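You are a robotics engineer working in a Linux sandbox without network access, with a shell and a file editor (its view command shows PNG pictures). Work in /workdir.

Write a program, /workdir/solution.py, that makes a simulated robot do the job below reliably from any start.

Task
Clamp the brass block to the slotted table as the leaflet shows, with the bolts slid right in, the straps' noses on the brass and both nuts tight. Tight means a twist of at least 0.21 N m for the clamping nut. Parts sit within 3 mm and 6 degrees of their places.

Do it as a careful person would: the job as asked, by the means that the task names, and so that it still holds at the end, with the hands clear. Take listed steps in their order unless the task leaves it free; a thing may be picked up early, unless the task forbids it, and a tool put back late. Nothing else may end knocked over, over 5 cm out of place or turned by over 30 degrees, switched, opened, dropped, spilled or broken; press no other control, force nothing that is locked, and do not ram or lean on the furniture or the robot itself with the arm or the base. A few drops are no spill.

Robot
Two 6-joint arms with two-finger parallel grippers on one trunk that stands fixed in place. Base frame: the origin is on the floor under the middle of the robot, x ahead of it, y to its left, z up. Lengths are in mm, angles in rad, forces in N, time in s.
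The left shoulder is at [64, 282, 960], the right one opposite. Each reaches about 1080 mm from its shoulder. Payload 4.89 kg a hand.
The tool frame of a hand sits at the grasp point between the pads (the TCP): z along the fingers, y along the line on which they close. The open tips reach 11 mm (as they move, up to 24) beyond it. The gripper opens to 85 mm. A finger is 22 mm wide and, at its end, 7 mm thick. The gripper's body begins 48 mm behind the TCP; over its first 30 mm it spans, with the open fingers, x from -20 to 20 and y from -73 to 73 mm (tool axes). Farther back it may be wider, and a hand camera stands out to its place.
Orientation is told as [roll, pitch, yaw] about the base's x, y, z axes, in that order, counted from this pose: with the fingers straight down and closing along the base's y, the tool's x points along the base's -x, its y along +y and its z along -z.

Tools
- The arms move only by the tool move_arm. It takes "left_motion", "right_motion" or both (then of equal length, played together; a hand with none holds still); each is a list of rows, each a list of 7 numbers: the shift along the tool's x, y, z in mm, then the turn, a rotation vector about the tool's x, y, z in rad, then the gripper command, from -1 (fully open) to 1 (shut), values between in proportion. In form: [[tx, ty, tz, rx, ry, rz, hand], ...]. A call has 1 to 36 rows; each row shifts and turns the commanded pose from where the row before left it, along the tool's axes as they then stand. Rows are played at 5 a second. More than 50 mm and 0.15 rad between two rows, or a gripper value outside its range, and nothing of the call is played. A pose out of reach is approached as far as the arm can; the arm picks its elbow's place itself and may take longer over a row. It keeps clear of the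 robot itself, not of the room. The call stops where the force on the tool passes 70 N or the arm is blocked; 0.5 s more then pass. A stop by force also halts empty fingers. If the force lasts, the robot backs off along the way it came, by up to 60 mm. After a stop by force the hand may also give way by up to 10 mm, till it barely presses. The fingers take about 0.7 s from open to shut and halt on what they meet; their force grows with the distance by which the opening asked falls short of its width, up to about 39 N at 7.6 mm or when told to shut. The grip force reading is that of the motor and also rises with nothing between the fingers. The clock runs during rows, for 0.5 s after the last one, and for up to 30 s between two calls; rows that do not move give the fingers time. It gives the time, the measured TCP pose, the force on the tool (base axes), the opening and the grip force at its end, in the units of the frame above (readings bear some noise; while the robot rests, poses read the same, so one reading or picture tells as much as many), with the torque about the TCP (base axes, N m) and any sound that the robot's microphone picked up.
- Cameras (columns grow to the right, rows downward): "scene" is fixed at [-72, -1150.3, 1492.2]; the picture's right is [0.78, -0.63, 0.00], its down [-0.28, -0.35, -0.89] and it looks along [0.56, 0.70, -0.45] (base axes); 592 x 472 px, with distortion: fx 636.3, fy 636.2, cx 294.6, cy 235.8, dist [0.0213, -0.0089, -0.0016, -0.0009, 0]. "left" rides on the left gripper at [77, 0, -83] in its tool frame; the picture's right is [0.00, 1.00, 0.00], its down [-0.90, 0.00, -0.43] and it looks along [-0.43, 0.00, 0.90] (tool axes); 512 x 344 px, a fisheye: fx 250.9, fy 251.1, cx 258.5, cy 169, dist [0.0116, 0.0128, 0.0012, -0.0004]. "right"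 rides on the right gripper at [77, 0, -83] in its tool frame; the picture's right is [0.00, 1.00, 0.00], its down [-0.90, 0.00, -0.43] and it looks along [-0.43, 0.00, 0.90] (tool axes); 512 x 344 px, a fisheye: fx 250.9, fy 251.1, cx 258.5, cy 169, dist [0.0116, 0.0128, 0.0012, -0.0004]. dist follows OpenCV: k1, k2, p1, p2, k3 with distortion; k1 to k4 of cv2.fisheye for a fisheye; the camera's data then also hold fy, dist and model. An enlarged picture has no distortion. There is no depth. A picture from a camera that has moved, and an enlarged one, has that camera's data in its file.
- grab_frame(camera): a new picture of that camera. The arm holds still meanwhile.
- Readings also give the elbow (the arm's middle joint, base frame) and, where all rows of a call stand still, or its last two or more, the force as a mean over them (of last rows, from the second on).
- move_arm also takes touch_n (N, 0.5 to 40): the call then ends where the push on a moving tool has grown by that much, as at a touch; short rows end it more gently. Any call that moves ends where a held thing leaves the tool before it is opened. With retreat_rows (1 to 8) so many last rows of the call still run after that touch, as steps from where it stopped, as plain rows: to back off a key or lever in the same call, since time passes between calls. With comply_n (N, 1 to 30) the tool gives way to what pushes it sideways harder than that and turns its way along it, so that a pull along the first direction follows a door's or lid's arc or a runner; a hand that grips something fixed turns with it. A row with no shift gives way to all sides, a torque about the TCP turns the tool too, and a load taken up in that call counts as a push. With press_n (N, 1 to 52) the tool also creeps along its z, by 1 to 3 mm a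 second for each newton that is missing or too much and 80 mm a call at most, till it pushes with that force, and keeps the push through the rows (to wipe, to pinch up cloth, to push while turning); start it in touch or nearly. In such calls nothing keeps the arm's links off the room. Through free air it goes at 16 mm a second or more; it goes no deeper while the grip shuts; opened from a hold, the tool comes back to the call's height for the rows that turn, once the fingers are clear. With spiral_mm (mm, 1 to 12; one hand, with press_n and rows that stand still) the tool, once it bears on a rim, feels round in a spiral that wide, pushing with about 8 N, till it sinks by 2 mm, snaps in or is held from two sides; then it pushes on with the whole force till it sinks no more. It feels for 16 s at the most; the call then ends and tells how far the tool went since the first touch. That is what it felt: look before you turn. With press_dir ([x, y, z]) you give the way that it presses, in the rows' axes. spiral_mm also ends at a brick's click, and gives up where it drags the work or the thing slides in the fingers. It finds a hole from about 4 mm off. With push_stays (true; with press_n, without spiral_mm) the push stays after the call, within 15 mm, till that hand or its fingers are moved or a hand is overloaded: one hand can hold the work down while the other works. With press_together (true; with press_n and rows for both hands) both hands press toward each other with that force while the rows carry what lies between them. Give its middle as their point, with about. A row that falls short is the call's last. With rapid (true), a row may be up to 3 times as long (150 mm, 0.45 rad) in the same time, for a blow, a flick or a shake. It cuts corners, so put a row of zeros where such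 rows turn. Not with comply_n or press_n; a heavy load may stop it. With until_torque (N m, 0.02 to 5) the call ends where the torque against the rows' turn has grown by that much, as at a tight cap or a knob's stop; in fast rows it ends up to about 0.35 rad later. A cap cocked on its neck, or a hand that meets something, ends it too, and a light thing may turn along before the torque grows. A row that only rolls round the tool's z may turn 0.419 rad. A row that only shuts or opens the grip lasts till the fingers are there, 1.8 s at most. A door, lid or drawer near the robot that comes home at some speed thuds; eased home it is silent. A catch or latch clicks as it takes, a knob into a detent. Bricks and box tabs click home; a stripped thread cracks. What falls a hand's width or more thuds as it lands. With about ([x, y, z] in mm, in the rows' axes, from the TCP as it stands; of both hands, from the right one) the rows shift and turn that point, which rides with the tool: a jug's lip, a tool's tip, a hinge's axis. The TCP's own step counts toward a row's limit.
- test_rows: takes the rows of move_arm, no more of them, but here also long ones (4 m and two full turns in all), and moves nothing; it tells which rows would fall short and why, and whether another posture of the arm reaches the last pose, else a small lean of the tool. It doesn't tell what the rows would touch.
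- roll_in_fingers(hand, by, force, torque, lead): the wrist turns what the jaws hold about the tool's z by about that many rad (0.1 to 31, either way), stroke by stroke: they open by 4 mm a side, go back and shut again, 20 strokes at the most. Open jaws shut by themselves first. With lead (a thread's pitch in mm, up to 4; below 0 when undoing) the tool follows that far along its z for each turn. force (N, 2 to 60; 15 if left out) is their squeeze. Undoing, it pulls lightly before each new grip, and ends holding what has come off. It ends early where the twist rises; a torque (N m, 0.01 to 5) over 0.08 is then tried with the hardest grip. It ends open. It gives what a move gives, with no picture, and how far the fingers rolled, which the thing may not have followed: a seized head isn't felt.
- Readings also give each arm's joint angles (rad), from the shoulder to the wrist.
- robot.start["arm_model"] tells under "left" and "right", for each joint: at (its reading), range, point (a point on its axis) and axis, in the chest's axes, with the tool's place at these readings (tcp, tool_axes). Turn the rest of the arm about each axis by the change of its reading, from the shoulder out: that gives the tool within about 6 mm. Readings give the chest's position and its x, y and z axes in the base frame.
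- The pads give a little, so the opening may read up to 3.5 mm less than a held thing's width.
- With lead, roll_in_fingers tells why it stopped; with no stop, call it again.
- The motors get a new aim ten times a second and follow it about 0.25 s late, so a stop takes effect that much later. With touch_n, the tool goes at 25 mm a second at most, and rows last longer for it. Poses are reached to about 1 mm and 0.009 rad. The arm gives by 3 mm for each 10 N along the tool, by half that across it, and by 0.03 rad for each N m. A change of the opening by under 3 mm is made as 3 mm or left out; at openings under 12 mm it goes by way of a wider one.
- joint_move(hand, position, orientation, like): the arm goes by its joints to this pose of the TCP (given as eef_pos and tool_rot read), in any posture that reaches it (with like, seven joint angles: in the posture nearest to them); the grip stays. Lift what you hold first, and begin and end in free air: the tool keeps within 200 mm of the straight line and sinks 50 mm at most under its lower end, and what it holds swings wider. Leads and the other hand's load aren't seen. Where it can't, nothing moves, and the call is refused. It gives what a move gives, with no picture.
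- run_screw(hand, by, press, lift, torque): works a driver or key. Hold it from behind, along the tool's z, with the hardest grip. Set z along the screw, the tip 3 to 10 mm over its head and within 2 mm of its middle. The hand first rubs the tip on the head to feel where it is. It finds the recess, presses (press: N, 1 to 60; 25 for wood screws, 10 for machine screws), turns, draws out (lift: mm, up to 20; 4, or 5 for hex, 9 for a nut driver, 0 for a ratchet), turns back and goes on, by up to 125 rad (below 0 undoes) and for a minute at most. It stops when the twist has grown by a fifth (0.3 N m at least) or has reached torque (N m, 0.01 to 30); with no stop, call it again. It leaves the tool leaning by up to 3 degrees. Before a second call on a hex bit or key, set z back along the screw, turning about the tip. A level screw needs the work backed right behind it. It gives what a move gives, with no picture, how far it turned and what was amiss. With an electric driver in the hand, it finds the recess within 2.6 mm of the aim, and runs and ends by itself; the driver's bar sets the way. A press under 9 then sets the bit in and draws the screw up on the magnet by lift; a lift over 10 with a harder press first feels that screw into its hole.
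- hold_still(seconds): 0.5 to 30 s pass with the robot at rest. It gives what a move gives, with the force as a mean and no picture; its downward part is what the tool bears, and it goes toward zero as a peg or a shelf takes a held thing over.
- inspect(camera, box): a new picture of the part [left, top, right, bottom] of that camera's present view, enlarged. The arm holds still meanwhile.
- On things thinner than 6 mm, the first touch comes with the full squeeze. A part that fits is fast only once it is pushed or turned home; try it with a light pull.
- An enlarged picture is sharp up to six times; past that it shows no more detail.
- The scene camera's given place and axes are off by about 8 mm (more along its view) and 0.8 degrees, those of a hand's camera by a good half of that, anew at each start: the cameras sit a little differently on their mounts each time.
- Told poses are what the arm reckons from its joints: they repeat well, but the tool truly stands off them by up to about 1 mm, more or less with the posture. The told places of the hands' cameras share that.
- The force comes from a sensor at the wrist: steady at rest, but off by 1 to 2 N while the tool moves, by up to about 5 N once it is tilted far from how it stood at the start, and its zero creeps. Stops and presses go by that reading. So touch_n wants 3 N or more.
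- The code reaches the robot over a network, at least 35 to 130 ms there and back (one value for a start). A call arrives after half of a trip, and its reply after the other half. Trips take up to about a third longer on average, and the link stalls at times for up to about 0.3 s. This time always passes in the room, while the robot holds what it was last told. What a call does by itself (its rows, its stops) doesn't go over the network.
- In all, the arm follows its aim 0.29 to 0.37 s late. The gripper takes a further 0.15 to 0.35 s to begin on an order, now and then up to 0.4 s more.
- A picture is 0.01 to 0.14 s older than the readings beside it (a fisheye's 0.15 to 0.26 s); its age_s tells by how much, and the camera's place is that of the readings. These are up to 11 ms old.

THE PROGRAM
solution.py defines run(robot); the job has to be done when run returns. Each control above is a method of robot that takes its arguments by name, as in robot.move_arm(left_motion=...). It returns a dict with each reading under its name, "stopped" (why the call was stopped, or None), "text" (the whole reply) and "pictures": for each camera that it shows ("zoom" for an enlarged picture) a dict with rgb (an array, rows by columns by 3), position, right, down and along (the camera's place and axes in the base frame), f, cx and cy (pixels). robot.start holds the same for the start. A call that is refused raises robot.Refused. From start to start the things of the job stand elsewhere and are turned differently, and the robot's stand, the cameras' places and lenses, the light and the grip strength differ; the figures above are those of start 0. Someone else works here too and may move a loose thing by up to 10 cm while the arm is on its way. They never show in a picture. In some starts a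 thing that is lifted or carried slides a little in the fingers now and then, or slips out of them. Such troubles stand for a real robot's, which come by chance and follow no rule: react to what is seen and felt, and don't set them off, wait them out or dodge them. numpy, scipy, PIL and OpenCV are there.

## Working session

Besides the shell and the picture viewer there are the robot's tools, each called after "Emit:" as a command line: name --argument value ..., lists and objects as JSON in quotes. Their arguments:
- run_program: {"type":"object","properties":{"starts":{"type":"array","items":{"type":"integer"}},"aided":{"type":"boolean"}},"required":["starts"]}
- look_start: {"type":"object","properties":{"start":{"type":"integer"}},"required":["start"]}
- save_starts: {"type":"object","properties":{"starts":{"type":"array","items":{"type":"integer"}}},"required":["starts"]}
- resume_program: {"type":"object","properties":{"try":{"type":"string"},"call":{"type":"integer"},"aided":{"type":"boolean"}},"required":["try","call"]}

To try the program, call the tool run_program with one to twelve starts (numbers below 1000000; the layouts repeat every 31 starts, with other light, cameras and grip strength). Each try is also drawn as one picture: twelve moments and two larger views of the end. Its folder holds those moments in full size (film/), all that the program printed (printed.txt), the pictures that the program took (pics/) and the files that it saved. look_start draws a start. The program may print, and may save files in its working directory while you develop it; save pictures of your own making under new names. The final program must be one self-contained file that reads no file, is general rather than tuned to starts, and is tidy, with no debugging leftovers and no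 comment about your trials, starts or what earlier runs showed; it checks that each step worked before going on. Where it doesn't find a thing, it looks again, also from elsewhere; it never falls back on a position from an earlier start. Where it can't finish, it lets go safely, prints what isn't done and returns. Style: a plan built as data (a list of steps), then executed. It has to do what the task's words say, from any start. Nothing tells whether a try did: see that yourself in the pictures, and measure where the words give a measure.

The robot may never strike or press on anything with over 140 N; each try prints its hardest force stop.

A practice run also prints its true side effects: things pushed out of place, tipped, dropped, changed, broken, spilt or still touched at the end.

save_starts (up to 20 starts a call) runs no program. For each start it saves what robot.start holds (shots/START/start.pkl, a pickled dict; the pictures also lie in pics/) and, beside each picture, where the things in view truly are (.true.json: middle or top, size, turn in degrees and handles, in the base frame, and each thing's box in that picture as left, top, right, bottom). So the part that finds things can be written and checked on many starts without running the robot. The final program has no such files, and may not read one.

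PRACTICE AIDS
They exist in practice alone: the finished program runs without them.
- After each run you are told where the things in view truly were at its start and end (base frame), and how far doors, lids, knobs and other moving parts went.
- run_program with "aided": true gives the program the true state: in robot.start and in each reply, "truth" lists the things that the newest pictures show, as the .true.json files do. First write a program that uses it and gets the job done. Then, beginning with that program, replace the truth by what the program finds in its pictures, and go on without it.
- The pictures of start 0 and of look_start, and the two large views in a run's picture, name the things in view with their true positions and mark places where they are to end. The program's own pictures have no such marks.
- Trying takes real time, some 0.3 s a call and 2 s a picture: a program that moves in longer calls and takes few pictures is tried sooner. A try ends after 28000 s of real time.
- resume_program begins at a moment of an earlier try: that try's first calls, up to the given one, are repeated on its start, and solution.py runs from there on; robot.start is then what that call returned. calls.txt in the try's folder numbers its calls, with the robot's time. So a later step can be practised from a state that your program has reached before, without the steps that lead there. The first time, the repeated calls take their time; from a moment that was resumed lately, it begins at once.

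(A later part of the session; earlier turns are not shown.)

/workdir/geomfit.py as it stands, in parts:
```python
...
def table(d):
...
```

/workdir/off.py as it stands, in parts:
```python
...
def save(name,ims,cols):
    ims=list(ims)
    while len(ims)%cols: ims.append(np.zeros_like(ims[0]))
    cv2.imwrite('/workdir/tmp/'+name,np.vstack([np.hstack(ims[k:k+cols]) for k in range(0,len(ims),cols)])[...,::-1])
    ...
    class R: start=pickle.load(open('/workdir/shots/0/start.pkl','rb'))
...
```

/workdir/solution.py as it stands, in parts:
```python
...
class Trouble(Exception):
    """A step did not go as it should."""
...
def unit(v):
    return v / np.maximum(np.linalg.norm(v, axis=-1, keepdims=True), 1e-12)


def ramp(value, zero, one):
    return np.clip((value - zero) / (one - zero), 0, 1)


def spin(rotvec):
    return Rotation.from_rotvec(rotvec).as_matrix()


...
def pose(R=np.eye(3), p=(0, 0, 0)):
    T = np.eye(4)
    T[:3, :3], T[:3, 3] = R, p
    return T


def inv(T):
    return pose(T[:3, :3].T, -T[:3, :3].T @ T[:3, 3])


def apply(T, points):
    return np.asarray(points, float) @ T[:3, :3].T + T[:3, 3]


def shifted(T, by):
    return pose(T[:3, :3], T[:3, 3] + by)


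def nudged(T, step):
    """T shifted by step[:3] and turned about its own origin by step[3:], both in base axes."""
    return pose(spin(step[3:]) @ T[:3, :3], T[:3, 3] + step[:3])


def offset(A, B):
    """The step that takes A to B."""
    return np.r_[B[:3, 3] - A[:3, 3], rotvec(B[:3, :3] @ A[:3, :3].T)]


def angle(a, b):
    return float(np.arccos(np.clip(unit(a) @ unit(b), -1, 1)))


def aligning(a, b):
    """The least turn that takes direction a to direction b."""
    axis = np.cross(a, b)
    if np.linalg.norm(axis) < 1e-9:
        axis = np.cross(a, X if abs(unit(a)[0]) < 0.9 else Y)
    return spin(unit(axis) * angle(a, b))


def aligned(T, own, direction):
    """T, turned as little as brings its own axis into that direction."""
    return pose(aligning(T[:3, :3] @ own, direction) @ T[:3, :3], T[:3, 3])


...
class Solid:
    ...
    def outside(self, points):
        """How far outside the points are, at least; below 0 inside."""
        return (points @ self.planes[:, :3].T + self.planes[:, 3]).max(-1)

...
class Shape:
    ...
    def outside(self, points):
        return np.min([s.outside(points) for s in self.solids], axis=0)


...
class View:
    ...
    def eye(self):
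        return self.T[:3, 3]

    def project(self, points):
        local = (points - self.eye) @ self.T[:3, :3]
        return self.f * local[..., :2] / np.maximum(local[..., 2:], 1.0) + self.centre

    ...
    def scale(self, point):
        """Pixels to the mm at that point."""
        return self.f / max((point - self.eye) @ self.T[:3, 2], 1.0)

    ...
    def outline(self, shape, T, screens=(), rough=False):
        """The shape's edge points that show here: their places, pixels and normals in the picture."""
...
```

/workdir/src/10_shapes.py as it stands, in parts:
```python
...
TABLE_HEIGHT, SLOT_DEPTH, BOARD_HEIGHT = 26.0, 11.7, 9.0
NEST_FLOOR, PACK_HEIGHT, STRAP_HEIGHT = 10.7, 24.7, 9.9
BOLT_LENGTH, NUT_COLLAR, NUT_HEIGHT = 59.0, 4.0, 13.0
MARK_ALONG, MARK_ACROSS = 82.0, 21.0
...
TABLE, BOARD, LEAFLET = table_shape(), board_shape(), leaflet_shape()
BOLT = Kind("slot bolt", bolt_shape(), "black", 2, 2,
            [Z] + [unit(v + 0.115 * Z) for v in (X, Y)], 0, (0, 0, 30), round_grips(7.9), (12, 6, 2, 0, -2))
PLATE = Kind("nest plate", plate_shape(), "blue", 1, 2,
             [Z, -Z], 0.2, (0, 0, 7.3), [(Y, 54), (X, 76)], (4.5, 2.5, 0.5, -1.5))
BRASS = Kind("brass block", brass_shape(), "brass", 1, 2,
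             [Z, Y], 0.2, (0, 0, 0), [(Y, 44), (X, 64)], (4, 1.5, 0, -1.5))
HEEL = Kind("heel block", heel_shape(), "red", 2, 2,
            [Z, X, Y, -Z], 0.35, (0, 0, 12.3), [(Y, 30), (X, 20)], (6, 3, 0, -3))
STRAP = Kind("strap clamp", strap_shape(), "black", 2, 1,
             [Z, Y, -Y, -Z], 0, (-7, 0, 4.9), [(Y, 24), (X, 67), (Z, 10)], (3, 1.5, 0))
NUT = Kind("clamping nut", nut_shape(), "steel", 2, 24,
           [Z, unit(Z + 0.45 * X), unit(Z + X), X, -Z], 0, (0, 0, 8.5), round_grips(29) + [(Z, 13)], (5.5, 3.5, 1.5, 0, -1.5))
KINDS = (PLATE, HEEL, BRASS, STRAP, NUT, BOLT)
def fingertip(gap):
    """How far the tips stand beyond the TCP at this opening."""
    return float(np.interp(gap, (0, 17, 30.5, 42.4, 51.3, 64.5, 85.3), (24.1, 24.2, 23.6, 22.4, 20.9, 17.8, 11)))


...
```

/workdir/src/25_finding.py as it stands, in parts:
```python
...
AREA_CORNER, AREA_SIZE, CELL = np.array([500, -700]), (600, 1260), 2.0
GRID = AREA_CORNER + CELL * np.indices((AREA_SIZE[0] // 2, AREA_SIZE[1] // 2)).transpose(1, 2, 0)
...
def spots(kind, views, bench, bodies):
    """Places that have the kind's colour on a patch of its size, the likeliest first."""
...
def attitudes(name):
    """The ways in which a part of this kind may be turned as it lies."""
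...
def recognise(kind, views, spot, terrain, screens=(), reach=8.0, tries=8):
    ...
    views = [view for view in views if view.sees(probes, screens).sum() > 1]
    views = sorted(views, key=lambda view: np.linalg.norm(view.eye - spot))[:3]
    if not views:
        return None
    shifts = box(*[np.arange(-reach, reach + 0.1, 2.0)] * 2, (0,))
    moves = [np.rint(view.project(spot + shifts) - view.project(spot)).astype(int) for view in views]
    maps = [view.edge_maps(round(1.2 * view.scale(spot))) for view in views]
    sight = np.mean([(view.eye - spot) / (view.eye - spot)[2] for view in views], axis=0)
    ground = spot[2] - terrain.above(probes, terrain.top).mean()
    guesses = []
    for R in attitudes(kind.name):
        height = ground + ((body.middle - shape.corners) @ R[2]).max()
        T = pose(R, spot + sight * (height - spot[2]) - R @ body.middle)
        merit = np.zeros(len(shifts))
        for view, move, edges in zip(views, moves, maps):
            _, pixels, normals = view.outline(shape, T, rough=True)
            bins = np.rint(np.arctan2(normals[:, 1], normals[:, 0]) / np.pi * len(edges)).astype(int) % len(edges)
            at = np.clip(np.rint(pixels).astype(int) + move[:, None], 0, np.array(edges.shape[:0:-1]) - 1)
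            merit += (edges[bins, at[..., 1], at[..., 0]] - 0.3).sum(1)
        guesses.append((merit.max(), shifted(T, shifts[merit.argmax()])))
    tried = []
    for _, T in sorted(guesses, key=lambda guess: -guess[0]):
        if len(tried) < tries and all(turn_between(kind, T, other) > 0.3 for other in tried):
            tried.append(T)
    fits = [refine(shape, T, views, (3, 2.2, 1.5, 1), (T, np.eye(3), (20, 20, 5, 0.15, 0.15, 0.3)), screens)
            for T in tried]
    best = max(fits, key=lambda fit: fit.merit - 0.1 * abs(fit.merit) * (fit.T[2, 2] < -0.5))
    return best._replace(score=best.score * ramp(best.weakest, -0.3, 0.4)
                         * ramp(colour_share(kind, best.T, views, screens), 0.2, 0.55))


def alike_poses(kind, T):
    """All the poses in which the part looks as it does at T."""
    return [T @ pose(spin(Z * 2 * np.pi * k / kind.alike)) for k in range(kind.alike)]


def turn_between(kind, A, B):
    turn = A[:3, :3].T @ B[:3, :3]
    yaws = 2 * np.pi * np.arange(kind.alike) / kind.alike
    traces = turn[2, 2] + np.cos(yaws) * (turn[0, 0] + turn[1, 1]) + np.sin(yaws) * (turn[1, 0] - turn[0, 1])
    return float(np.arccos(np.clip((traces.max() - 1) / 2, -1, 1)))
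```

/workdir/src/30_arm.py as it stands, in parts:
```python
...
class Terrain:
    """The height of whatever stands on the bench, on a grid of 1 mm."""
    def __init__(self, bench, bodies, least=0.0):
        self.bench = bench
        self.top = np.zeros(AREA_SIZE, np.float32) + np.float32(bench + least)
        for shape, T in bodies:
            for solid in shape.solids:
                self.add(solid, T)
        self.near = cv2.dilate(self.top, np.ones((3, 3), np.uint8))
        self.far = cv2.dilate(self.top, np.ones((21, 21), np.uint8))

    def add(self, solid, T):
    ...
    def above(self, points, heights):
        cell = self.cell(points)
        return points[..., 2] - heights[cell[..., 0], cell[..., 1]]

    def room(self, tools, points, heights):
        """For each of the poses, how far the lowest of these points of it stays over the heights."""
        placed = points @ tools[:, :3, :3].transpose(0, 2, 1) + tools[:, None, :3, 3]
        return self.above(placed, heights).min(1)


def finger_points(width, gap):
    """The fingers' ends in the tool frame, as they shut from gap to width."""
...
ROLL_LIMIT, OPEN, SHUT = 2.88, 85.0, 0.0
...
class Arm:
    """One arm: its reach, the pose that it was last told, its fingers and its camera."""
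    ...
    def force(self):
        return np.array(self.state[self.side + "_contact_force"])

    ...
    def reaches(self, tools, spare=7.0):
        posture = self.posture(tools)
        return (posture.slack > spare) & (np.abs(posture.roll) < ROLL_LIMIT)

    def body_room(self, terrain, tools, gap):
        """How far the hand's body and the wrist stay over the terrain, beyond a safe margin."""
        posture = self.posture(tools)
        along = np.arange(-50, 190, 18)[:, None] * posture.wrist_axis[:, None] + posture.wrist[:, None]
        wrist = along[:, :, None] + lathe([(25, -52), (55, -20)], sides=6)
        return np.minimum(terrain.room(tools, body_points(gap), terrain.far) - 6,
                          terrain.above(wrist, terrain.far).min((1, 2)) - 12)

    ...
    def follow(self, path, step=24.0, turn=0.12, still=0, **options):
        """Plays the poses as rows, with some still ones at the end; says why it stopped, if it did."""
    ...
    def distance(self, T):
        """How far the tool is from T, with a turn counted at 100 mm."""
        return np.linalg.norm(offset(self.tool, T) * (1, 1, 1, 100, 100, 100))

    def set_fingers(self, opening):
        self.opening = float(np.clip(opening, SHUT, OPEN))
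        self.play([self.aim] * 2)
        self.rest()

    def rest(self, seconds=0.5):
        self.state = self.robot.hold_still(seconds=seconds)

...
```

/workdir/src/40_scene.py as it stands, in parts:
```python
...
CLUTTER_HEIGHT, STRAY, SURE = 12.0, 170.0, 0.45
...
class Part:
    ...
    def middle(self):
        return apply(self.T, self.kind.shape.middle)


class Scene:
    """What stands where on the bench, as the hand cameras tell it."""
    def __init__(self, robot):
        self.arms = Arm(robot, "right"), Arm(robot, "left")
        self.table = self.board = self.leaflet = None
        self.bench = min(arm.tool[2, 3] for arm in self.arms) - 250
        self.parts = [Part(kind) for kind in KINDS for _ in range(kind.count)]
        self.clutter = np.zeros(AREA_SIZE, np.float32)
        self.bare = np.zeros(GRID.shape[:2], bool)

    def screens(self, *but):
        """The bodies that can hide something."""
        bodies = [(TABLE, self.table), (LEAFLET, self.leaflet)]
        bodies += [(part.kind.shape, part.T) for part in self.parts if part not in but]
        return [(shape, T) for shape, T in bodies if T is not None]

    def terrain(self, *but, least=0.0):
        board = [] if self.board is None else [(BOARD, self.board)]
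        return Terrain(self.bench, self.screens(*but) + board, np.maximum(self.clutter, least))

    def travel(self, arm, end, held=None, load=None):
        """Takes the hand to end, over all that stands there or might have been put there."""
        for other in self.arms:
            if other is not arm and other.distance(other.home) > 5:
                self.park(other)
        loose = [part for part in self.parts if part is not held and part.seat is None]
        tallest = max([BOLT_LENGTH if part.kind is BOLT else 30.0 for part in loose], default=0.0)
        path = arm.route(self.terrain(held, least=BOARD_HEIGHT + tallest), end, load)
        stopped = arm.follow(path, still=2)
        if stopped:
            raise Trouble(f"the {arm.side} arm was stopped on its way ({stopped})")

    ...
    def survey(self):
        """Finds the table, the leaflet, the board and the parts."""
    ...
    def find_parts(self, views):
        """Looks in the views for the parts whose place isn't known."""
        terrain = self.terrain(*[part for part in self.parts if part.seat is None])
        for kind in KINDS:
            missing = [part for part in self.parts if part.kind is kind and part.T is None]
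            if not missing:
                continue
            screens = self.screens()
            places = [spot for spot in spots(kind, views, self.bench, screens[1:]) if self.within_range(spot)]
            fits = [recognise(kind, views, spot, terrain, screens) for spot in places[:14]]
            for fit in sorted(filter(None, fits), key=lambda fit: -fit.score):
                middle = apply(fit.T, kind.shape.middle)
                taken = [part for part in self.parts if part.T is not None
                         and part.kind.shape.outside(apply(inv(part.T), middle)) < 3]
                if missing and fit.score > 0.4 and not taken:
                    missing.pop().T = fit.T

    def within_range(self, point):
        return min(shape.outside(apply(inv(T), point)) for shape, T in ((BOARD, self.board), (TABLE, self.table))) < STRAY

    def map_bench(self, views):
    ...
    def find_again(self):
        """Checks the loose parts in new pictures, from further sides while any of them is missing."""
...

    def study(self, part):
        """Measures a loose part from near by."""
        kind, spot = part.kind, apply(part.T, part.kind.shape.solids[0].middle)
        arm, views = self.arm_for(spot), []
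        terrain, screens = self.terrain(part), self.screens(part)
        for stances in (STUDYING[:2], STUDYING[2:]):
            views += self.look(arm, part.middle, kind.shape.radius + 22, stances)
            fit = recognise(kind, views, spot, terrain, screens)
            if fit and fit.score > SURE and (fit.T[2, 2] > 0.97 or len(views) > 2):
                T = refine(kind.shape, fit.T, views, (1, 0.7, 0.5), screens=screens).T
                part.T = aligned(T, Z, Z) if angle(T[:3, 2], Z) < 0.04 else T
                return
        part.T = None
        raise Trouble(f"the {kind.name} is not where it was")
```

View /workdir/tmp/a.png

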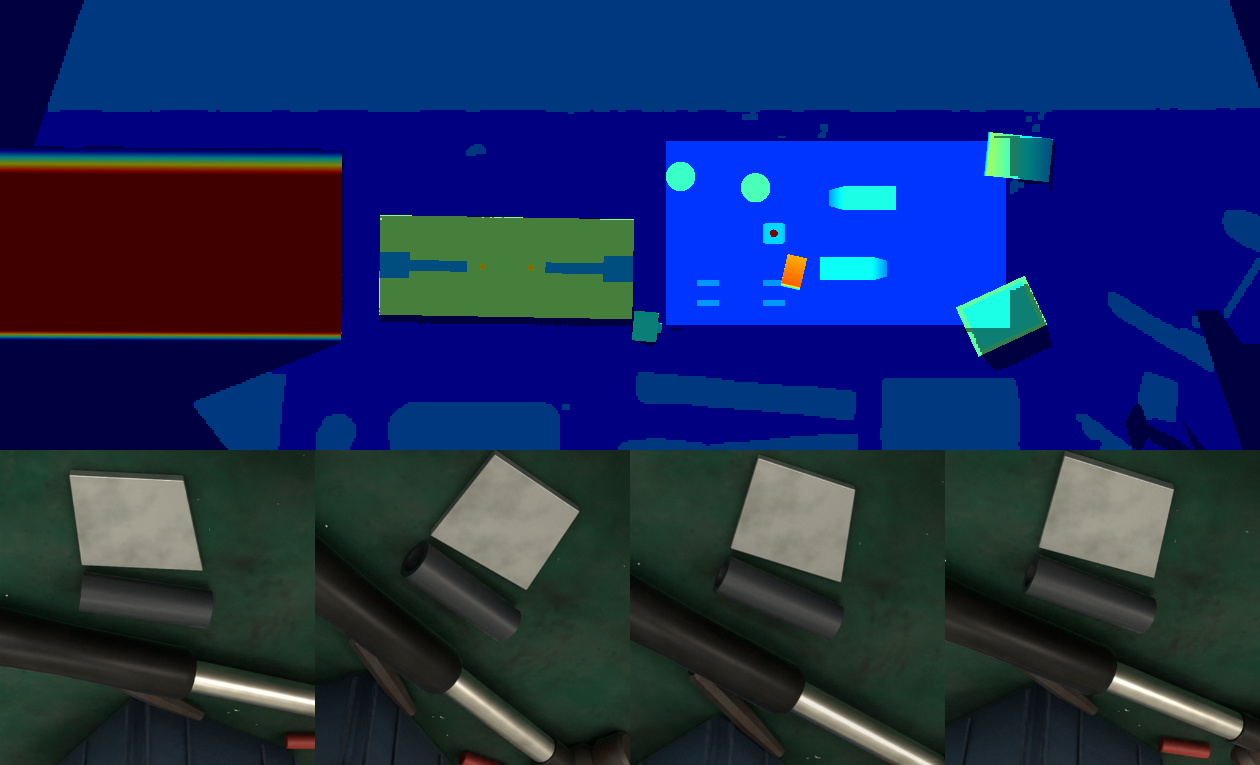

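```bash
cd /workdir && python3 - <<'E'
s=open('src/10_shapes.py').read()
s=s.replace("unit(v + 0.115 * Z)","unit(v - 0.13 * Z)")
open('src/10_shapes.py','w').write(s)

s=open('src/25_finding.py').read()
s=s.replace('''    ground = spot[2] - terrain.above(probes, terrain.top).mean()
''','''    heights = spot[2] - terrain.above(probes, terrain.top)
    grounds = [heights.min(), heights.max()] if np.ptp(heights) > 5.5 else [heights.mean()]
''')
s=s.replace("    for R in attitudes(kind.name):\n","    for R, ground in itertools.product(attitudes(kind.name), grounds):\n")
s=s.replace("all(turn_between(kind, T, other) > 0.3 for other in tried):","all(turn_between(kind, T, other) > 0.3 or abs(T[2, 3] - other[2, 3]) > 5\n                                      for other in tried):")
open('src/25_finding.py','w').write(s)

s=open('src/40_scene.py').read()
s=s.replace('''            places = [spot for spot in spots(kind, views, self.bench, screens[1:]) if self.within_range(spot)]
''','''            places = [spot for spot in spots(kind, views, self.bench, screens[1:]) if self.astray(spot) < STRAY]
            places.sort(key=lambda spot: self.astray(spot) > 70)
''')
s=s.replace("key=lambda fit: -fit.score):","key=lambda fit: self.astray(fit.T[:3, 3]) / 700 - fit.score):")
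s=s.replace('''                if missing and fit.score > 0.4 and not taken:''','''                refuted = [place for place in self.refuted[kind.name] if np.linalg.norm(place - middle) < 12]
                if missing and fit.score > 0.4 and not taken and len(refuted) < 2:''')
s=s.replace('''    def within_range(self, point):
        return min(shape.outside(apply(inv(T), point)) for shape, T in ((BOARD, self.board), (TABLE, self.table))) < STRAY
''','''    def astray(self, point):
        """How far the point is from the board and the table."""
        point = np.r_[point[:2], self.bench + 5]
        return max(0, min(BOARD.outside(apply(inv(self.board), point)), TABLE.outside(apply(inv(self.table), point))))
''')
s=s.replace("        self.bare = np.zeros(GRID.shape[:2], bool)\n","        self.bare = np.zeros(GRID.shape[:2], bool)\n        self.refuted = {kind.name: [] for kind in KINDS}\n")
s=s.replace('''    def terrain(self, *but, least=0.0):
        board = [] if self.board is None else [(BOARD, self.board)]
        return Terrain(self.bench, self.screens(*but) + board, np.maximum(self.clutter, least))
''','''    def terrain(self, *but, least=0.0, clutter=True):
        board = [] if self.board is None else [(BOARD, self.board)]
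        return Terrain(self.bench, self.screens(*but) + board, np.maximum(self.clutter * clutter, least))
''')
s=s.replace('''                T = refine(kind.shape, fit.T, views, (1, 0.7, 0.5), screens=screens).T
                part.T = aligned(T, Z, Z) if angle(T[:3, 2], Z) < 0.04 else T
                return
        part.T = None
''','''                part.T = self.resting(part, refine(kind.shape, fit.T, views, (1, 0.7), screens=screens).T, views)
                return
        self.refuted[kind.name].append(part.middle)
        part.T = None
''')
s=s.replace('''    def study(self, part):''','''    def resting(self, part, T, views):
        """The pose made exact by what the part lies on: level where it nearly is, and down on the ground."""
        shape, spreads = part.kind.shape, np.array([5, 5, 5, 0.1, 0.1, 0.1])
        for own in np.vstack([np.eye(3), -np.eye(3)]):
            if angle(T[:3, :3] @ own, Z) < 0.045:
                T, spreads[3:5] = aligned(T, own, Z), 1e-4
        terrain = self.terrain(part, clutter=False)
        gap = terrain.above(apply(T, shape.points), cv2.erode(terrain.top, np.ones((3, 3)))).min()
        if abs(gap) < 2.5:
            T, spreads[2] = shifted(T, -gap * Z), 0.02
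        return refine(shape, T, views, (1, 0.7), (T, np.eye(3), spreads), self.screens(part)).T

    def study(self, part):''')
open('src/40_scene.py','w').write(s)
E
cat > src/50_planning.py <<'E'
# ------------------------------------------------------------------ choosing how to take a part

HOVER, RELEASE_PLAY, STEEPEST = 50.0, 6.5, 0.96
# the tool's poses in the part's frame, the widths gripped, the openings to come with, and what each costs
Grasps = namedtuple("Grasps", "tools widths openings costs")
Move = namedtuple("Move", "cost arm grasp width opening end final")


def backed(tool, by):
    return tool @ pose(p=(0, 0, -by))


@functools.cache
def grasps_of(name):
    kind = next(kind for kind in KINDS if kind.name == name)
    slants = np.radians(np.r_[np.arange(-165, 181, 15), -22.5, -7.5, 7.5, 22.5])
    rows = []
    for (axis, width), slant, depth, play in itertools.product(kind.grips, slants, kind.depths, (14, 7)):
        approach = spin(axis * slant) @ (-Z if abs(axis[2]) < 0.5 else X)
        place, opening = kind.grip_point + approach * (depth - fingertip(width)), min(width + play, OPEN)
        tools = [pose(np.c_[np.cross(y, approach), y, approach], place) for y in (axis, -axis)]
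        if kind.shape.outside(apply(tools[0], finger_points(width, opening))).min() > 0:
            cost = 0.3 * (kind.depths[0] - depth) + (play < 10) + 0.7 * (width != kind.grips[0][1])
            rows += [(tool, width, opening, cost) for tool in tools]
    return Grasps(*map(np.array, zip(*rows)))


def rated(arm, terrain, tools, widths, openings, wanted=True, backs=(0, 20, HOVER)):
    """What it costs to bring the hand to each pose along its own axis; infinite where it can't be done."""
    lean = np.arccos(np.clip(-tools[:, 2, 2], -1, 1))
    costs = np.full(len(tools), np.inf)
    for width, opening in set(zip(widths, openings)):
        index = np.flatnonzero((widths == width) & (openings == opening) & (lean < STEEPEST) & wanted)
        fingers = finger_points(width, opening)
        for back in backs:
            index = index[arm.reaches(backed(tools[index], back))]
            index = index[terrain.room(backed(tools[index], back), fingers, terrain.near) > 0.8]
            index = index[arm.body_room(terrain, backed(tools[index], back), opening) > 0]
        posture = arm.posture(tools[index])
        cramped = terrain.room(tools[index], fingers, cv2.dilate(terrain.near, np.ones((5, 5)))) < 0 if False else 0
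        costs[index] = (2 * lean[index] ** 2 + 0.06 * posture.roll ** 2 + ramp(posture.slack, 50, 10) + cramped
                        + ramp(arm.body_room(terrain, tools[index], opening), 12, 0))
    return costs


class Planner:
    """Finds the next move of a part towards its seat: straight there, or to a place where it is taken afresh."""

    def __init__(self, scene, part, step, seat, clutter=True):
        self.scene, self.part, self.kind, self.step, self.seat = scene, part, part.kind, step, seat
        self.terrain = scene.terrain(part, clutter=clutter)

    def at_rest(self, arm, T, grasps, wanted=True):
        return rated(arm, self.terrain, T @ grasps.tools, grasps.widths, grasps.openings, wanted)

    def at_seat(self, arm, T, grasps):
        """Covers the seat, the place where the part goes in, and that from which the hand looks at it."""
        slant = np.arccos(np.clip(-grasps.tools[:, 2, 2], -1, 1))
        costs = np.where(slant <= self.step.slant, 3 * slant + 2 * (arm.side == "left"), np.inf)
        entry = shifted(T, self.scene.table[:3, :3] @ self.step.entry)
        for station, backs in ((T, (0, 20, HOVER)), (entry, (0,)), (shifted(entry, (self.step.rise + HOVER) * Z), (0,))):
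            costs += rated(arm, self.terrain, station @ grasps.tools, grasps.widths, grasps.widths + RELEASE_PLAY,
                           np.isfinite(costs), backs) / 2
        return costs

    def free_places(self):
        """Bare, flat places within the reach of both arms."""
        top, square = self.terrain.top[::2, ::2], np.ones((3, 3))
        flat = (cv2.dilate(top, square) - cv2.erode(top, square) < 0.5) & (top < self.scene.bench + BOARD_HEIGHT + 0.5)
        room = CELL * cv2.distanceTransform((flat & self.scene.bare).astype(np.uint8), cv2.DIST_L2, 5)
        far = np.max([np.linalg.norm(GRID - arm.base[:2], axis=2) for arm in self.scene.arms], axis=0)
        merit = np.minimum(room, self.kind.shape.radius + 30) - 0.2 * np.maximum(far, 800)
        merit[room < self.kind.shape.solids[0].radius + 5] = -np.inf
        for _ in range(3):
            cell = np.unravel_index(merit.argmax(), merit.shape)
            if np.isfinite(merit[cell]):
                yield np.r_[GRID[cell], top[cell]]
            merit[np.linalg.norm(GRID - GRID[cell], axis=2) < 45] = -np.inf

    def set_down_poses(self, upright):
        kind = self.kind
        ups = [Z] if upright else [up for up in kind.rests if abs(up[2]) < 0.2]
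        ups += [up * (-1, -1, 1) for up in ups if not upright and kind.alike > 1]
        yaws = [0.0] if upright and kind.alike > 2 else np.radians(np.arange(0, 360, 30))
        turns = [spin(Z * yaw) @ aligning(up, Z) for up in ups for yaw in yaws]
        lows = [(kind.shape.corners @ R[2]).min() for R in turns]
        return [pose(R, place - (R @ kind.shape.middle) * (1, 1, 0) - low * Z)
                for place in self.free_places() for R, low in zip(turns, lows)]

    def best(self, grasps, first):
        """first holds, for each arm and grasp, the cost of having the part so in hand."""
        arms, onward = self.scene.arms, np.full(first.shape, np.inf)
        for layer in ("seat", "upright", "on its side"):
            if layer == "seat":
                ends = alike_poses(self.kind, self.seat)
                costs = np.array([[self.at_seat(arm, T, grasps) for arm in arms] for T in ends]) + grasps.costs
            else:
                ends, wanted = self.set_down_poses(layer == "upright"), np.isfinite(first) | np.isfinite(onward)
                if not ends:
                    continue
                costs = np.array([[self.at_rest(arm, T, grasps, some or layer == "upright")
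                                   for arm, some in zip(arms, wanted)] for T in ends])
                costs += 3 + grasps.costs + (costs + onward).min((1, 2), keepdims=True)
            onward = np.minimum(onward, costs.min(0))
            end, arm, k = np.unravel_index((first + costs).argmin(), costs.shape)
            cost = first[arm, k] + costs[end, arm, k]
            if np.isfinite(cost):
                return Move(cost, arms[arm], grasps.tools[k], grasps.widths[k], grasps.openings[k], ends[end],
                            layer == "seat")
        return None

    def from_rest(self):
        grasps = grasps_of(self.kind.name)
        first = np.array([self.at_rest(arm, self.part.T, grasps) for arm in self.scene.arms])
        return self.best(grasps, first) if np.isfinite(first).any() else None

    def from_hand(self, arm, grasp, width):
        own = ([grasp], [width], [min(width + RELEASE_PLAY, OPEN)], [0.0])
        grasps = Grasps(*[np.concatenate(pair) for pair in zip(own, grasps_of(self.kind.name))])
        first = np.full((2, len(grasps.tools)), np.inf)
        first[self.scene.arms.index(arm), 0] = 0
        return self.best(grasps, first)


E
python3 - <<'E'
s=open('/workdir/src/50_planning.py').read()
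s=s.replace('''        cramped = terrain.room(tools[index], fingers, cv2.dilate(terrain.near, np.ones((5, 5)))) < 0 if False else 0
''','''        cramped = 1.5 * (terrain.room(tools[index], fingers, terrain.middling) < 0)
''').replace('some or layer == "upright"','some | (layer == "upright")')
open('/workdir/src/50_planning.py','w').write(s)
s=open('/workdir/src/30_arm.py').read()
s=s.replace('''        self.near = cv2.dilate(self.top, np.ones((3, 3), np.uint8))
        self.far = cv2.dilate(self.top, np.ones((21, 21), np.uint8))
''','''        self.near, self.middling, self.far = (cv2.dilate(self.top, np.ones((n, n))) for n in (3, 8, 21))
''')
s=s.replace("        return self.above(placed, heights).min(1)","        return self.above(placed, heights).min(1)")
open('/workdir/src/30_arm.py','w').write(s)
E
cat > src/60_job.py <<'E'
# ------------------------------------------------------------------ handling the parts

TOUCH, ARM_STIFFNESS = 4.0, 3.3


class Hold:
    """A part in a hand; grip is its pose in the tool frame."""

    def __init__(self, arm, part, grip, width):
        self.arm, self.part, self.grip, self.width = arm, part, grip, width

    @property
    def T(self):
        return self.arm.tool @ self.grip

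    @property
    def load(self):
        return apply(self.grip, self.part.kind.shape.points[::3])

    def tool_for(self, T):
        return T @ inv(self.grip)

    def check(self):
        if not self.width - 5 < self.arm.gap < self.width + 3:
            raise Trouble(f"the {self.part.kind.name} is not in the fingers")

    def measure(self, screens):
        """Sees how the part sits in the fingers, also where it has slid in them."""
        self.check()
        kind, tool = self.part.kind, self.arm.tool
        view = self.arm.picture(apply(self.T, kind.shape.middle), kind.shape.radius + 8)
        rolling = 0.15 if kind is BOLT else 0.01
        firm = refine(kind.shape, self.T, [view], (3, 2, 1.2, 0.8, 0.6),
                      (self.T, tool[:3, :3], (1.5, 0.6, 0.15, 0.005, 0.02, rolling)), screens)
        seeds = [tool @ pose(spin(Y * turn), (x, 0, 20 + z)) @ pose(p=(0, 0, -20)) @ self.grip
                 for x, z, turn in itertools.product((-4, 0, 4), (0, 5), (-0.25, 0, 0.25))]
        slid = max((refine(kind.shape, T, [view], (4, 2.5, 1.5, 0.8, 0.6),
                           (T, tool[:3, :3], (10, 0.6, 10, 0.005, 0.4, rolling)), screens) for T in seeds),
                   key=lambda fit: fit.merit)
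        fit = slid if slid.score > firm.score + 0.07 else firm
        if fit.score < 0.35:
            raise Trouble(f"the {kind.name} can't be made out in the fingers")
        self.grip = inv(tool) @ fit.T


class Job:
    """Carries out the steps of the plan."""

    def __init__(self, robot):
        self.robot, self.scene, self.hold = robot, Scene(robot), None

    def part_of(self, name):
        return next((part for part in self.scene.parts if part.seat == name), None)

    def seat(self, step):
        """Where the step's part is to be; one that goes on a bolt follows that."""
        T = self.scene.table @ step.seat
        if step.bolt:
            T[:2, 3] = apply(self.part_of(step.bolt).T, (0, 0, BOLT_LENGTH))[:2]
        return T

    def advance(self, step):
        """Moves a part of the step's kind once: into its seat, or to where it can be taken better."""
        scene = self.scene
        loose = [part for part in scene.parts if part.kind is step.kind and part.seat is None]
        if all(part.T is None for part in loose):
            scene.find_again()
        loose = [part for part in loose if part.T is not None]
        if not loose:
            raise Trouble(f"no {step.kind.name} is to be seen")
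        part = min(loose, key=lambda part: np.linalg.norm(part.middle - scene.table[:3, 3]))
        scene.study(part)
        move = (Planner(scene, part, step, self.seat(step)).from_rest()
                or Planner(scene, part, step, self.seat(step), clutter=False).from_rest())
        if move is None:
            raise Trouble(f"the {step.kind.name} can't be gripped where it lies")
        self.pick(part, move)
        self.deliver(step, move)

    def pick(self, part, move):
        scene, arm, kind = self.scene, move.arm, part.kind
        arm.opening = move.opening
        scene.travel(arm, backed(part.T @ move.grasp, HOVER))
        view = arm.picture(part.middle, kind.shape.radius + 12)
        fit = refine(kind.shape, part.T, [view], (3, 2, 1.2, 0.8),
                     (part.T, np.eye(3), (3, 3, 0.05, 1e-3, 1e-3, 0.1)), scene.screens(part))
        if fit.score < 0.35 or np.linalg.norm(offset(part.T, fit.T)[:3]) > 3:
            part.T = None
            raise Trouble(f"the {kind.name} is no longer where it was")
        tool = fit.T @ move.grasp
        arm.steer(backed(tool, HOVER - 5))
        if arm.follow([tool], step=4, still=2, touch_n=TOUCH + 1):
            if arm.distance(tool) > 3.5:
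                arm.follow([backed(tool, HOVER)])
                part.T = None
                raise Trouble(f"the fingers met something beside the {kind.name}")
            arm.follow([backed(arm.aim, 2.5)], still=1)
        arm.set_fingers(SHUT)
        grip = inv(move.grasp)
        grip[:3, 3] += (inv(arm.tool) @ tool)[:3, 3] * (1, 0, 1)
        self.hold, part.T = Hold(arm, part, grip, move.width), None
        self.hold.check()

    def deliver(self, step, move):
        """Takes the held part over its place, sees how it sits in the fingers, and puts it there."""
        scene, hold = self.scene, self.hold
        for _ in range(3):
            entry = shifted(move.end, scene.table[:3, :3] @ step.entry + step.rise * Z) if move.final else move.end
            scene.travel(hold.arm, hold.tool_for(shifted(entry, HOVER * Z)), hold.part, hold.load)
            expected = hold.tool_for(move.end)
            hold.measure(scene.screens())
            change = offset(expected, hold.tool_for(move.end))
            if np.linalg.norm(change[:3]) < 2.5 and np.linalg.norm(change[3:]) < 0.06:
                break
            planned, move = move, Planner(scene, hold.part, step, self.seat(step)).from_hand(
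                hold.arm, inv(hold.grip), hold.width)
            if move is None:
                raise Trouble(f"the {step.kind.name} has slid too far in the fingers")
            if np.allclose(move.end, planned.end, atol=0.5):
                break
        if move.final:
            self.sight(step)
            seat = min(alike_poses(step.kind, self.seat(step)), key=lambda T: np.linalg.norm(offset(T, move.end)[3:]))
            step.put(self, step, seat)
            self.inspect(step, hold.part, hold.arm)
        else:
            self.lower(move.end, 4.0, 6.0)
            self.let_go()

    def sight(self, step):
        """Measures the table, and the bolt if the part goes on one, as the hand now stands."""
        scene, hold = self.scene, self.hold
        held = [(step.kind.shape, hold.T)]
        view = hold.arm.picture(apply(scene.table, step.seat[:3, 3] + step.entry), 105)
        fit = refine(TABLE, scene.table, [view], (3, 2, 1.2, 0.8),
                     (scene.table, np.eye(3), (2, 2, 0.02, 1e-4, 1e-4, 0.02)), scene.screens()[1:] + held)
        if fit.score < SURE:
            raise Trouble("the slotted table is not where it was")
        scene.move_table(fit.T)
        if step.bolt:
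            bolt = self.part_of(step.bolt)
            view = hold.arm.picture(apply(bolt.T, (0, 0, 48)), 30)
            bolt.T = refine(BOLT.shape, bolt.T, [view], (3, 2, 1.2, 0.8),
                            (bolt.T, scene.table[:3, :3], (2, 1, 0.02, 1e-3, 1e-3, 1e-3)), scene.screens(bolt) + held).T

    def lower(self, T, rise, past):
        """Lowers the held part towards T till it touches; gives how far over T it then is."""
        hold = self.hold
        hold.arm.steer(hold.tool_for(shifted(T, (rise + 3) * Z)))
        if not hold.arm.follow([shifted(hold.arm.aim, -(rise + 3 + past) * Z)], step=2, touch_n=TOUCH):
            hold.check()
        return hold.T[2, 3] - T[2, 3]

    def insert(self, step, T):
        """Puts the held part down into its fit, feeling for that where it stands on the rim."""
        arm = self.hold.arm
        over = self.lower(T, step.rise, 4.0)
        for options in ({}, {"spiral_mm": 2.5}, {"spiral_mm": 4.0}):
            if over < 1.8:
                return
            arm.press(10.0, **options)
            over = self.hold.T[2, 3] - T[2, 3]
        if over >= 1.8:
            raise Trouble(f"the {step.kind.name} does not go in")

    def let_go(self):
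        hold, arm = self.hold, self.hold.arm
        arm.ease()
        hold.part.T, self.hold = hold.T, None
        arm.set_fingers(hold.width + RELEASE_PLAY)
        arm.follow([backed(arm.aim, HOVER)], step=12, still=2)

    def set_in(self, step, seat):
        self.insert(step, seat)
        self.let_go()

    def slide_in(self, step, seat):
        """Drops the bolt's head into the pocket and slides it along the slot up to the end."""
        hold, arm = self.hold, self.hold.arm
        way = -self.scene.table[:3, :3] @ step.entry
        self.insert(step, shifted(seat, -way))
        for _ in range(4):
            arm.ease(1.0)
            left = (seat[:3, 3] - hold.T[:3, 3]) @ unit(way)
            arm.follow([shifted(arm.aim, (left + 2.5) * unit(way))], step=3, touch_n=TOUCH + 2)
            if (seat[:3, 3] - hold.T[:3, 3]) @ unit(way) < 1.2:
                self.let_go()
                return
            arm.follow([shifted(arm.aim, -2 * unit(way))], still=1)
            arm.press(3.0)
        raise Trouble("the slot bolt does not slide in")

    def screw_on(self, step, seat):
        raise Trouble("todo")

    def inspect(self, step, part, arm):
        """Sees whether the part that was just put in sits in its place."""
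        scene, kind = self.scene, part.kind
        view = arm.picture(part.middle, kind.shape.radius + 12)
        seat = min(alike_poses(kind, self.seat(step)), key=lambda T: np.linalg.norm(offset(T, part.T)[3:]))
        fit = refine(kind.shape, seat, [view], (3, 2, 1.2, 0.8), (seat, np.eye(3), (3, 3, 0.05, 1e-3, 1e-3, 0.1)),
                     scene.screens(part))
        part.T, part.seat = fit.T, step.name


# ------------------------------------------------------------------ the plan

# what is done; to which kind of part; its seat in the table's frame; the shift from there to where it goes
# in; how far it sinks in its fit; how much the hand may slant; the step whose bolt it goes on; the action
Step = namedtuple("Step", "name kind seat entry rise slant bolt put")
BOLT_ALONG, POCKET_ALONG = 50.1, 110.5
ENDS = (("first", 1), ("second", -1))


def place(along, up):
    """A seat over the slot, facing the table's middle."""
    return pose(spin(Z * np.pi * (along > 0)), (along, 0, up))


PLAN = (
    [Step(f"slide the {end} bolt in", BOLT, place(s * BOLT_ALONG, -SLOT_DEPTH), s * (POCKET_ALONG - BOLT_ALONG) * X,
          SLOT_DEPTH, 0.41, None, Job.slide_in) for end, s in ENDS]
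    + [Step("set the nest plate on the pins", PLATE, place(0, 0), 0 * X, 8.0, 0.41, None, Job.set_in),
       Step("lay the brass block in the nest", BRASS, place(0, NEST_FLOOR + 6.9), 0 * X, 4.0, 0.41, None, Job.set_in)]
    + [Step(f"stand the {end} heel block at its marks", HEEL, place(s * MARK_ALONG, 0), 0 * X, 4.1, 0.41, None,
            Job.set_in) for end, s in ENDS]
    + [Step(f"lay the {end} strap on", STRAP, place(s * BOLT_ALONG, PACK_HEIGHT), 0 * X, 22.6, 0.41,
            f"slide the {end} bolt in", Job.set_in) for end, s in ENDS]
    + [Step(f"screw the {end} nut tight", NUT, place(s * BOLT_ALONG, PACK_HEIGHT + STRAP_HEIGHT), 0 * X, 12.7, 0.06,
            f"slide the {end} bolt in", Job.screw_on) for end, s in ENDS]
)


E
python3 - <<'E'
s=open('/workdir/src/30_arm.py').read()
s=s.replace('''    def set_fingers(self, opening):''','''    def steer(self, T):
        """Goes to T through free air, and makes up for what the tool then stands off it."""
        self.follow([T], step=12, turn=0.06, still=3)
        for _ in range(2):
            miss = offset(self.tool, T)
            if np.linalg.norm(miss[:3]) > 0.35 or np.linalg.norm(miss[3:]) > 0.006:
                self.follow([nudged(self.aim, miss)], still=2)
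        self.aim = T

    def press(self, force, **options):
        """Pushes straight down with that force."""
        down = (-Z @ self.aim[:3, :3]).tolist()
        self.play([self.aim] * 8, press_n=force, press_dir=down, **options)
        self.aim = self.tool

    def ease(self, keep=0.0):
        """Backs off from what the tool bears on."""
        self.rest()

    def set_fingers(self, opening):''')
open('/workdir/src/30_arm.py','w').write(s)
s=open('/workdir/src/40_scene.py').read()
s=s.replace('''    def travel(self''','''    def move_table(self, T):
        """Takes T as the table's pose, with all that is seated on it."""
        for part in self.parts:
            if part.seat:
                part.T = T @ inv(self.table) @ part.T
        self.table = T

    def travel(self''')
open('/workdir/src/40_scene.py','w').write(s)
E
cat > src/98_dev.py <<'E'
import pickle,time,os,traceback
np.set_printoptions(precision=2,suppress=True,linewidth=200)
LOG=[]; OUT=open('dev.txt','w'); JOB=[]; NC=[0]
def say(*a): print(*a,file=OUT,flush=True)
class Spy:
    def __init__(s,r): s.r=r; s.start=r.start; s.Refused=r.Refused
    def __getattr__(s,n):
        f=getattr(s.r,n)
        def g(**k):
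            out=f(**k); NC[0]+=1
            if n in('roll_in_fingers',) or 'spiral_mm' in k: say('   TEXT',[l for l in out['text'].split('\n') if not l.startswith(('left_','right_','chest','time_s'))])
            return out
        return g
_pic=Arm.picture
def picture(self,point,radius):
    v=_pic(self,point,radius); v.side=self.side; v.tool=self.tool; v.gap=self.gap; v.raw=np.clip(v.rgb/self.gains,0,255).round().astype(np.uint8); v.n=len(LOG); LOG.append(v); return v
Arm.picture=picture
_play=Arm.play
def play(self,poses,**o):
    st=_play(self,poses,**o)
    if o or len(poses)<6 or st: 
        d=offset(self.aim,self.tool)
        say('   #%d'%NC[0],self.side[0],len(poses)-1,{k:v for k,v in o.items() if k!='press_dir'} or '',(st or '')[:24],'miss',d[:3],(d[3:]*1000).round().astype(int),'z %.1f'%self.tool[2,3],'F',self.force,'gap',self.gap)
    return st
Arm.play=play
FITS=[]
_refine=refine
import sys
def refine(shape,T,views,*a,**k):
    f=_refine(shape,T,views,*a,**k); who=sys._getframe(1).f_code.co_name
    if who in('pick','measure','sight','inspect','resting','examine'):
        d=offset(T,f.T); FITS.append((who,shape,f,views,a[2] if len(a)>2 else ()))
        say(' ',who,'v%d'%views[0].n,'%.2f/%.2f'%(f.score,f.weakest),'at',f.T[:3,3],'moved',d[:3],np.degrees(d[3:]))
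    return f
def wrap(cls,name,fmt=None):
    f=getattr(cls,name)
    def g(self,*a,**k):
        r=f(self,*a,**k)
        if fmt: say(' ',name,fmt(self,a,r))
        return r
    setattr(cls,name,g)
mv=lambda s,a,m: m and ('%.1f'%m.cost,m.arm.side,'final' if m.final else 'stage',str(m.end[:3,3].round()),'up %.1f'%m.end[2,2],'slant %.0f'%np.degrees(np.arccos(np.clip(-m.grasp[2,2],-1,1))),int(m.width),int(m.opening))
wrap(Planner,'from_rest',mv); wrap(Planner,'from_hand',mv)
wrap(Job,'lower',lambda s,a,r:'over %.2f'%r)
wrap(Hold,'measure',lambda s,a,r:s.grip[:3,3])
def tile(who,sh,f,v,scr,size=256):
    c=v.project(apply(f.T,sh.middle)[None])[0]; r=sh.radius*v.scale(f.T[:3,3])*1.1
    if sh is TABLE: c=np.array([256,256.]); r=256
    k=size/(2*r); M=np.array([[k,0,size/2-k*c[0]],[0,k,size/2-k*c[1]]])
    im=cv2.warpAffine(v.raw,M,(size,size),flags=cv2.INTER_CUBIC)
    for p in np.rint(v.outline(sh,f.T,scr)[1]*k+M[:,2]).astype(int):
        if 0<=p[0]<size and 0<=p[1]<size: im[p[1],p[0]]=(0,255,255)
    cv2.putText(im,'%s v%d %.2f'%(who,v.n,f.score),(3,12),0,.42,(255,255,0)); return im
def dump(sc):
    pickle.dump([(v.side,v.raw,v.f,v.centre,v.T,v.tool,v.gap) for v in LOG],open('log.pkl','wb'))
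    pickle.dump(state(sc),open('scene.pkl','wb'))
    ims=[tile(w,sh,f,vs[0],scr) for w,sh,f,vs,scr in FITS]
    if ims: np.save('tiles.npy',np.array(ims))
def state(sc):
    return dict(table=sc.table,board=sc.board,leaflet=sc.leaflet,bench=sc.bench,parts=[(p.kind.name,p.T) for p in sc.parts],seats=[p.seat for p in sc.parts],clutter=sc.clutter>0,bare=sc.bare,mounts=[a.mount for a in sc.arms],gains=[a.gains for a in sc.arms],aims=[a.aim for a in sc.arms],openings=[a.opening for a in sc.arms])
def restore(sc,d):
    sc.table,sc.board,sc.leaflet,sc.bench=d['table'],d['board'],d['leaflet'],d['bench']
    for p,(n,T),seat in zip(sc.parts,d['parts'],d['seats']): p.T,p.seat=T,seat
    sc.clutter=d['clutter']*np.float32(CLUTTER_HEIGHT); sc.bare=d['bare']
    for a,m,g,aim,o in zip(sc.arms,d['mounts'],d['gains'],d['aims'],d['openings']): a.mount,a.gains,a.aim,a.opening=m,g,aim,o
_advance=Job.advance
def advance(self,step):
    say('==',step.name,'call',NC[0],'t',max(a.state['time_s'] for a in self.scene.arms)); pickle.dump(state(self.scene),open('state%d.pkl'%NC[0],'wb'))
    return _advance(self,step)
Job.advance=advance
E
cat > src/99_a.py <<'E'
def run(robot):
    job=Job(Spy(robot)); sc=job.scene
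    try:
        sc.survey()
        for step in PLAN[:8]:
            for k in range(4):
                if not job.part_of(step.name): job.advance(step)
    except Exception: traceback.print_exc(file=OUT); OUT.flush()
    finally: dump(sc)
E
cat > build.sh <<'E'
#!/bin/bash
cd /workdir
cat src/[0-8]*.py > solution.py
if [ -n "$1" ]; then cat src/98_dev.py src/99_$1.py >> solution.py; fi
python3 -m py_compile solution.py && wc -l solution.py
E
cat > t5.py <<'E'
from off import *
sc=scene('runs/008_start3')
sc.parts[-2].T=pose(spin(Z*-.17),(878,-26,789.9))
for step in PLAN:
    for p in sc.parts:
        if p.kind is step.kind and p.seat is None:
            t=time.time(); m=Planner(sc,p,step,sc.table@step.seat).from_rest()
            print(step.name,m and ('%.1f'%m.cost,m.arm.side,m.final,m.end[:3,3].round(),'up %.1f'%m.end[2,2],'slant %.0f'%np.degrees(np.arccos(-m.grasp[2,2])),m.width,m.opening,'lean %.0f'%np.degrees(np.arccos(-(p.T@m.grasp)[2,2]))),'%.1fs'%(time.time()-t))
            p.T=sc.table@step.seat; p.seat=step.name; break
E
./build.sh a; python3 t5.py | sed 's/np.float64//g'
```

```text
1598 solution.py
slide the first bolt in ('1.2', 'right', True, array([ 917., -144.,  795.]), 'up 1.0', 'slant 15', (7.9), (21.9), 'lean 15') 1.2s
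slide the second bolt in ('4.2', 'left', False, array([814., -88., 781.]), 'up 1.0', 'slant 8', (7.9), (21.9), 'lean 8') 8.6s
set the nest plate on the pins ('4.5', 'left', False, array([814., -88., 781.]), 'up 1.0', 'slant 15', np.int64(54), (68.0), 'lean 15') 1.5s
lay the brass block in the nest ('6.2', 'left', False, array([814., -88., 788.]), 'up 1.0', 'slant 8', np.int64(44), np.int64(58), 'lean 4') 1.5s
stand the first heel block at its marks None 0.1s
stand the second heel block at its marks ('7.0', 'right', True, array([ 915., -276.,  807.]), 'up 1.0', 'slant 23', np.int64(30), np.int64(44), 'lean 23') 0.1s
lay the first strap on ('5.6', 'left', False, array([810., -86., 781.]), 'up 1.0', 'slant 8', np.int64(24), np.int64(38), 'lean 7') 1.3s
lay the second strap on ('4.1', 'left', False, array([810., -86., 781.]), 'up 1.0', 'slant 8', np.int64(24), np.int64(38), 'lean 8') 1.2s
screw the first nut tight None 3.4s
screw the second nut tight ('4.1', 'left', False, array([808., -82., 781.]), 'up 1.0', 'slant 15', np.int64(29), np.int64(43), 'lean 15') 2.3s
```

```bash
cd /workdir && python3 - <<'E'
s=open('src/50_planning.py').read()
s=s.replace("wanted=True, backs=(0, 20, HOVER)):","wanted=True, backs=(0, 15, CLEAR)):")
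s=s.replace("HOVER, RELEASE_PLAY, STEEPEST = 50.0, 6.5, 0.96","HOVER, CLEAR, RELEASE_PLAY, STEEPEST = 50.0, 32.0, 6.5, 0.96")
s=s.replace('''        """Covers the seat, the place where the part goes in, and that from which the hand looks at it."""''','''        """Covers the seat and the way into it."""''')
s=s.replace("((T, (0, 20, HOVER)), (entry, (0,)), (shifted(entry, (self.step.rise + HOVER) * Z), (0,)))","((T, (0, 15, CLEAR)), (entry, (0,)), (shifted(entry, (self.step.rise + 5) * Z), (0,)))")
open('src/50_planning.py','w').write(s)
s=open('src/30_arm.py').read()
s=s.replace('''    def body_room(''','''    def nearest(self, T):
        """T, drawn in towards the arm's foot as far as its reach demands."""
        short = max(12 - self.posture(T[None]).slack[0], 0)
        return shifted(T, -1.1 * short * unit((T[:3, 3] - self.base) * (1, 1, 0)))

    def body_room(''')
open('src/30_arm.py','w').write(s)
s=open('src/60_job.py').read()
s=s.replace("scene.travel(arm, backed(part.T @ move.grasp, HOVER))","hover = arm.nearest(backed(part.T @ move.grasp, HOVER))\n        scene.travel(arm, hover)")
s=s.replace("arm.steer(backed(tool, HOVER - 5))","arm.steer(backed(tool, CLEAR + 10 * (kind is BOLT)))")
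s=s.replace("arm.follow([backed(tool, HOVER)])","arm.follow([backed(tool, CLEAR), hover])")
s=s.replace("scene.travel(hold.arm, hold.tool_for(shifted(entry, HOVER * Z)), hold.part, hold.load)","scene.travel(hold.arm, hold.arm.nearest(hold.tool_for(shifted(entry, HOVER * Z))), hold.part, hold.load)")
s=s.replace("arm.follow([backed(arm.aim, HOVER)], step=12, still=2)","arm.follow([backed(arm.aim, CLEAR), arm.nearest(backed(arm.aim, HOVER))], step=12, still=2)")
open('src/60_job.py','w').write(s)
E
./build.sh a
```

```text
1604 solution.py
```

Emit:
run_program --starts '[0]'

```text
start 0: the program ran to its end; ended at 689 s after 365 calls; force stops 0; side effects: none; picture: runs/009_start0/film.png
truly, at the start (base frame, mm): slotted table middle [800.0, -187.0, 797.0], turned -87.0 degrees; nest plate middle [797.0, 267.0, 796.0], turned 127.0 degrees; brass block middle [704.0, 296.0, 794.0], turned 180.0 degrees; slot bolt middle [807.0, 81.0, 818.0], turned -90.0 degrees; heel block middle [884.0, 136.0, 803.0], turned 81.0 degrees; strap clamp middle [772.0, 170.0, 794.0], turned 90.0 degrees; slot bolt middle [811.0, -6.0, 818.0], turned -85.0 degrees; heel block middle [866.0, 15.0, 805.0], turned -90.0 degrees; strap clamp middle [842.0, 161.0, 794.0], turned -90.0 degrees; clamping nut middle [692.0, 110.0, 786.0], turned -43.0 degrees; clamping nut middle [691.0, -42.0, 786.0], turned -28.0 degrees; clamp set board middle [807.0, 143.0, 787.0], turned -90.0 degrees; large screwdriver middle [794.0, 592.0, 792.0], turned -112.0 degrees
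truly, at the end (base frame, mm): slotted table middle [800.0, -187.0, 797.0], turned -87.0 degrees; nest plate middle [800.0, -187.0, 813.0], turned 93.0 degrees; brass block middle [800.0, -187.0, 824.0], turned -88.0 degrees; slot bolt middle [798.0, -137.0, 824.0], turned -87.0 degrees; heel block middle [796.0, -105.0, 817.0], turned 92.0 degrees; strap clamp middle [798.0, -133.0, 836.0], turned 93.0 degrees; slot bolt middle [803.0, -237.0, 824.0], turned -88.0 degrees; heel block middle [804.0, -268.0, 817.0], turned 93.0 degrees; strap clamp middle [803.0, -241.0, 836.0], turned -87.0 degrees; clamping nut middle [692.0, 110.0, 786.0], turned -43.0 degrees; clamping nut middle [691.0, -42.0, 786.0], turned -28.0 degrees; drill chip middle [973.0, -115.0, 782.0], turned -90.0 degrees; digital scale tare button middle [959.0, -280.0, 799.0], slid to -0.0 (shut 0.0, open 2.0); hand file middle [988.0, 35.0, 791.0], turned 94.0 degrees; emery stick middle [941.0, 45.0, 785.0], turned 85.0 degrees; aluminium blank middle [1045.0, -75.0, 786.0], turned -76.0 degrees
truly, parts that move: drill lever turns from 0 (shut) to 72 (open) degrees: -0 at the start, -0 to -0 on the way, -0 at the end; drill switch turns from 0 (shut) to 24 (open) degrees: 0 at the start, 0 to 0 on the way, 0 at the end; digital scale tare button slides from 0 (shut) to 2 (open) mm: -0 at the start, -0 to -0 on the way, -0 at the end; table clamp screw turns from 0 (shut) to 360 (open) degrees: 0 at the start, 0 to 0 on the way, 0 at the end
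```

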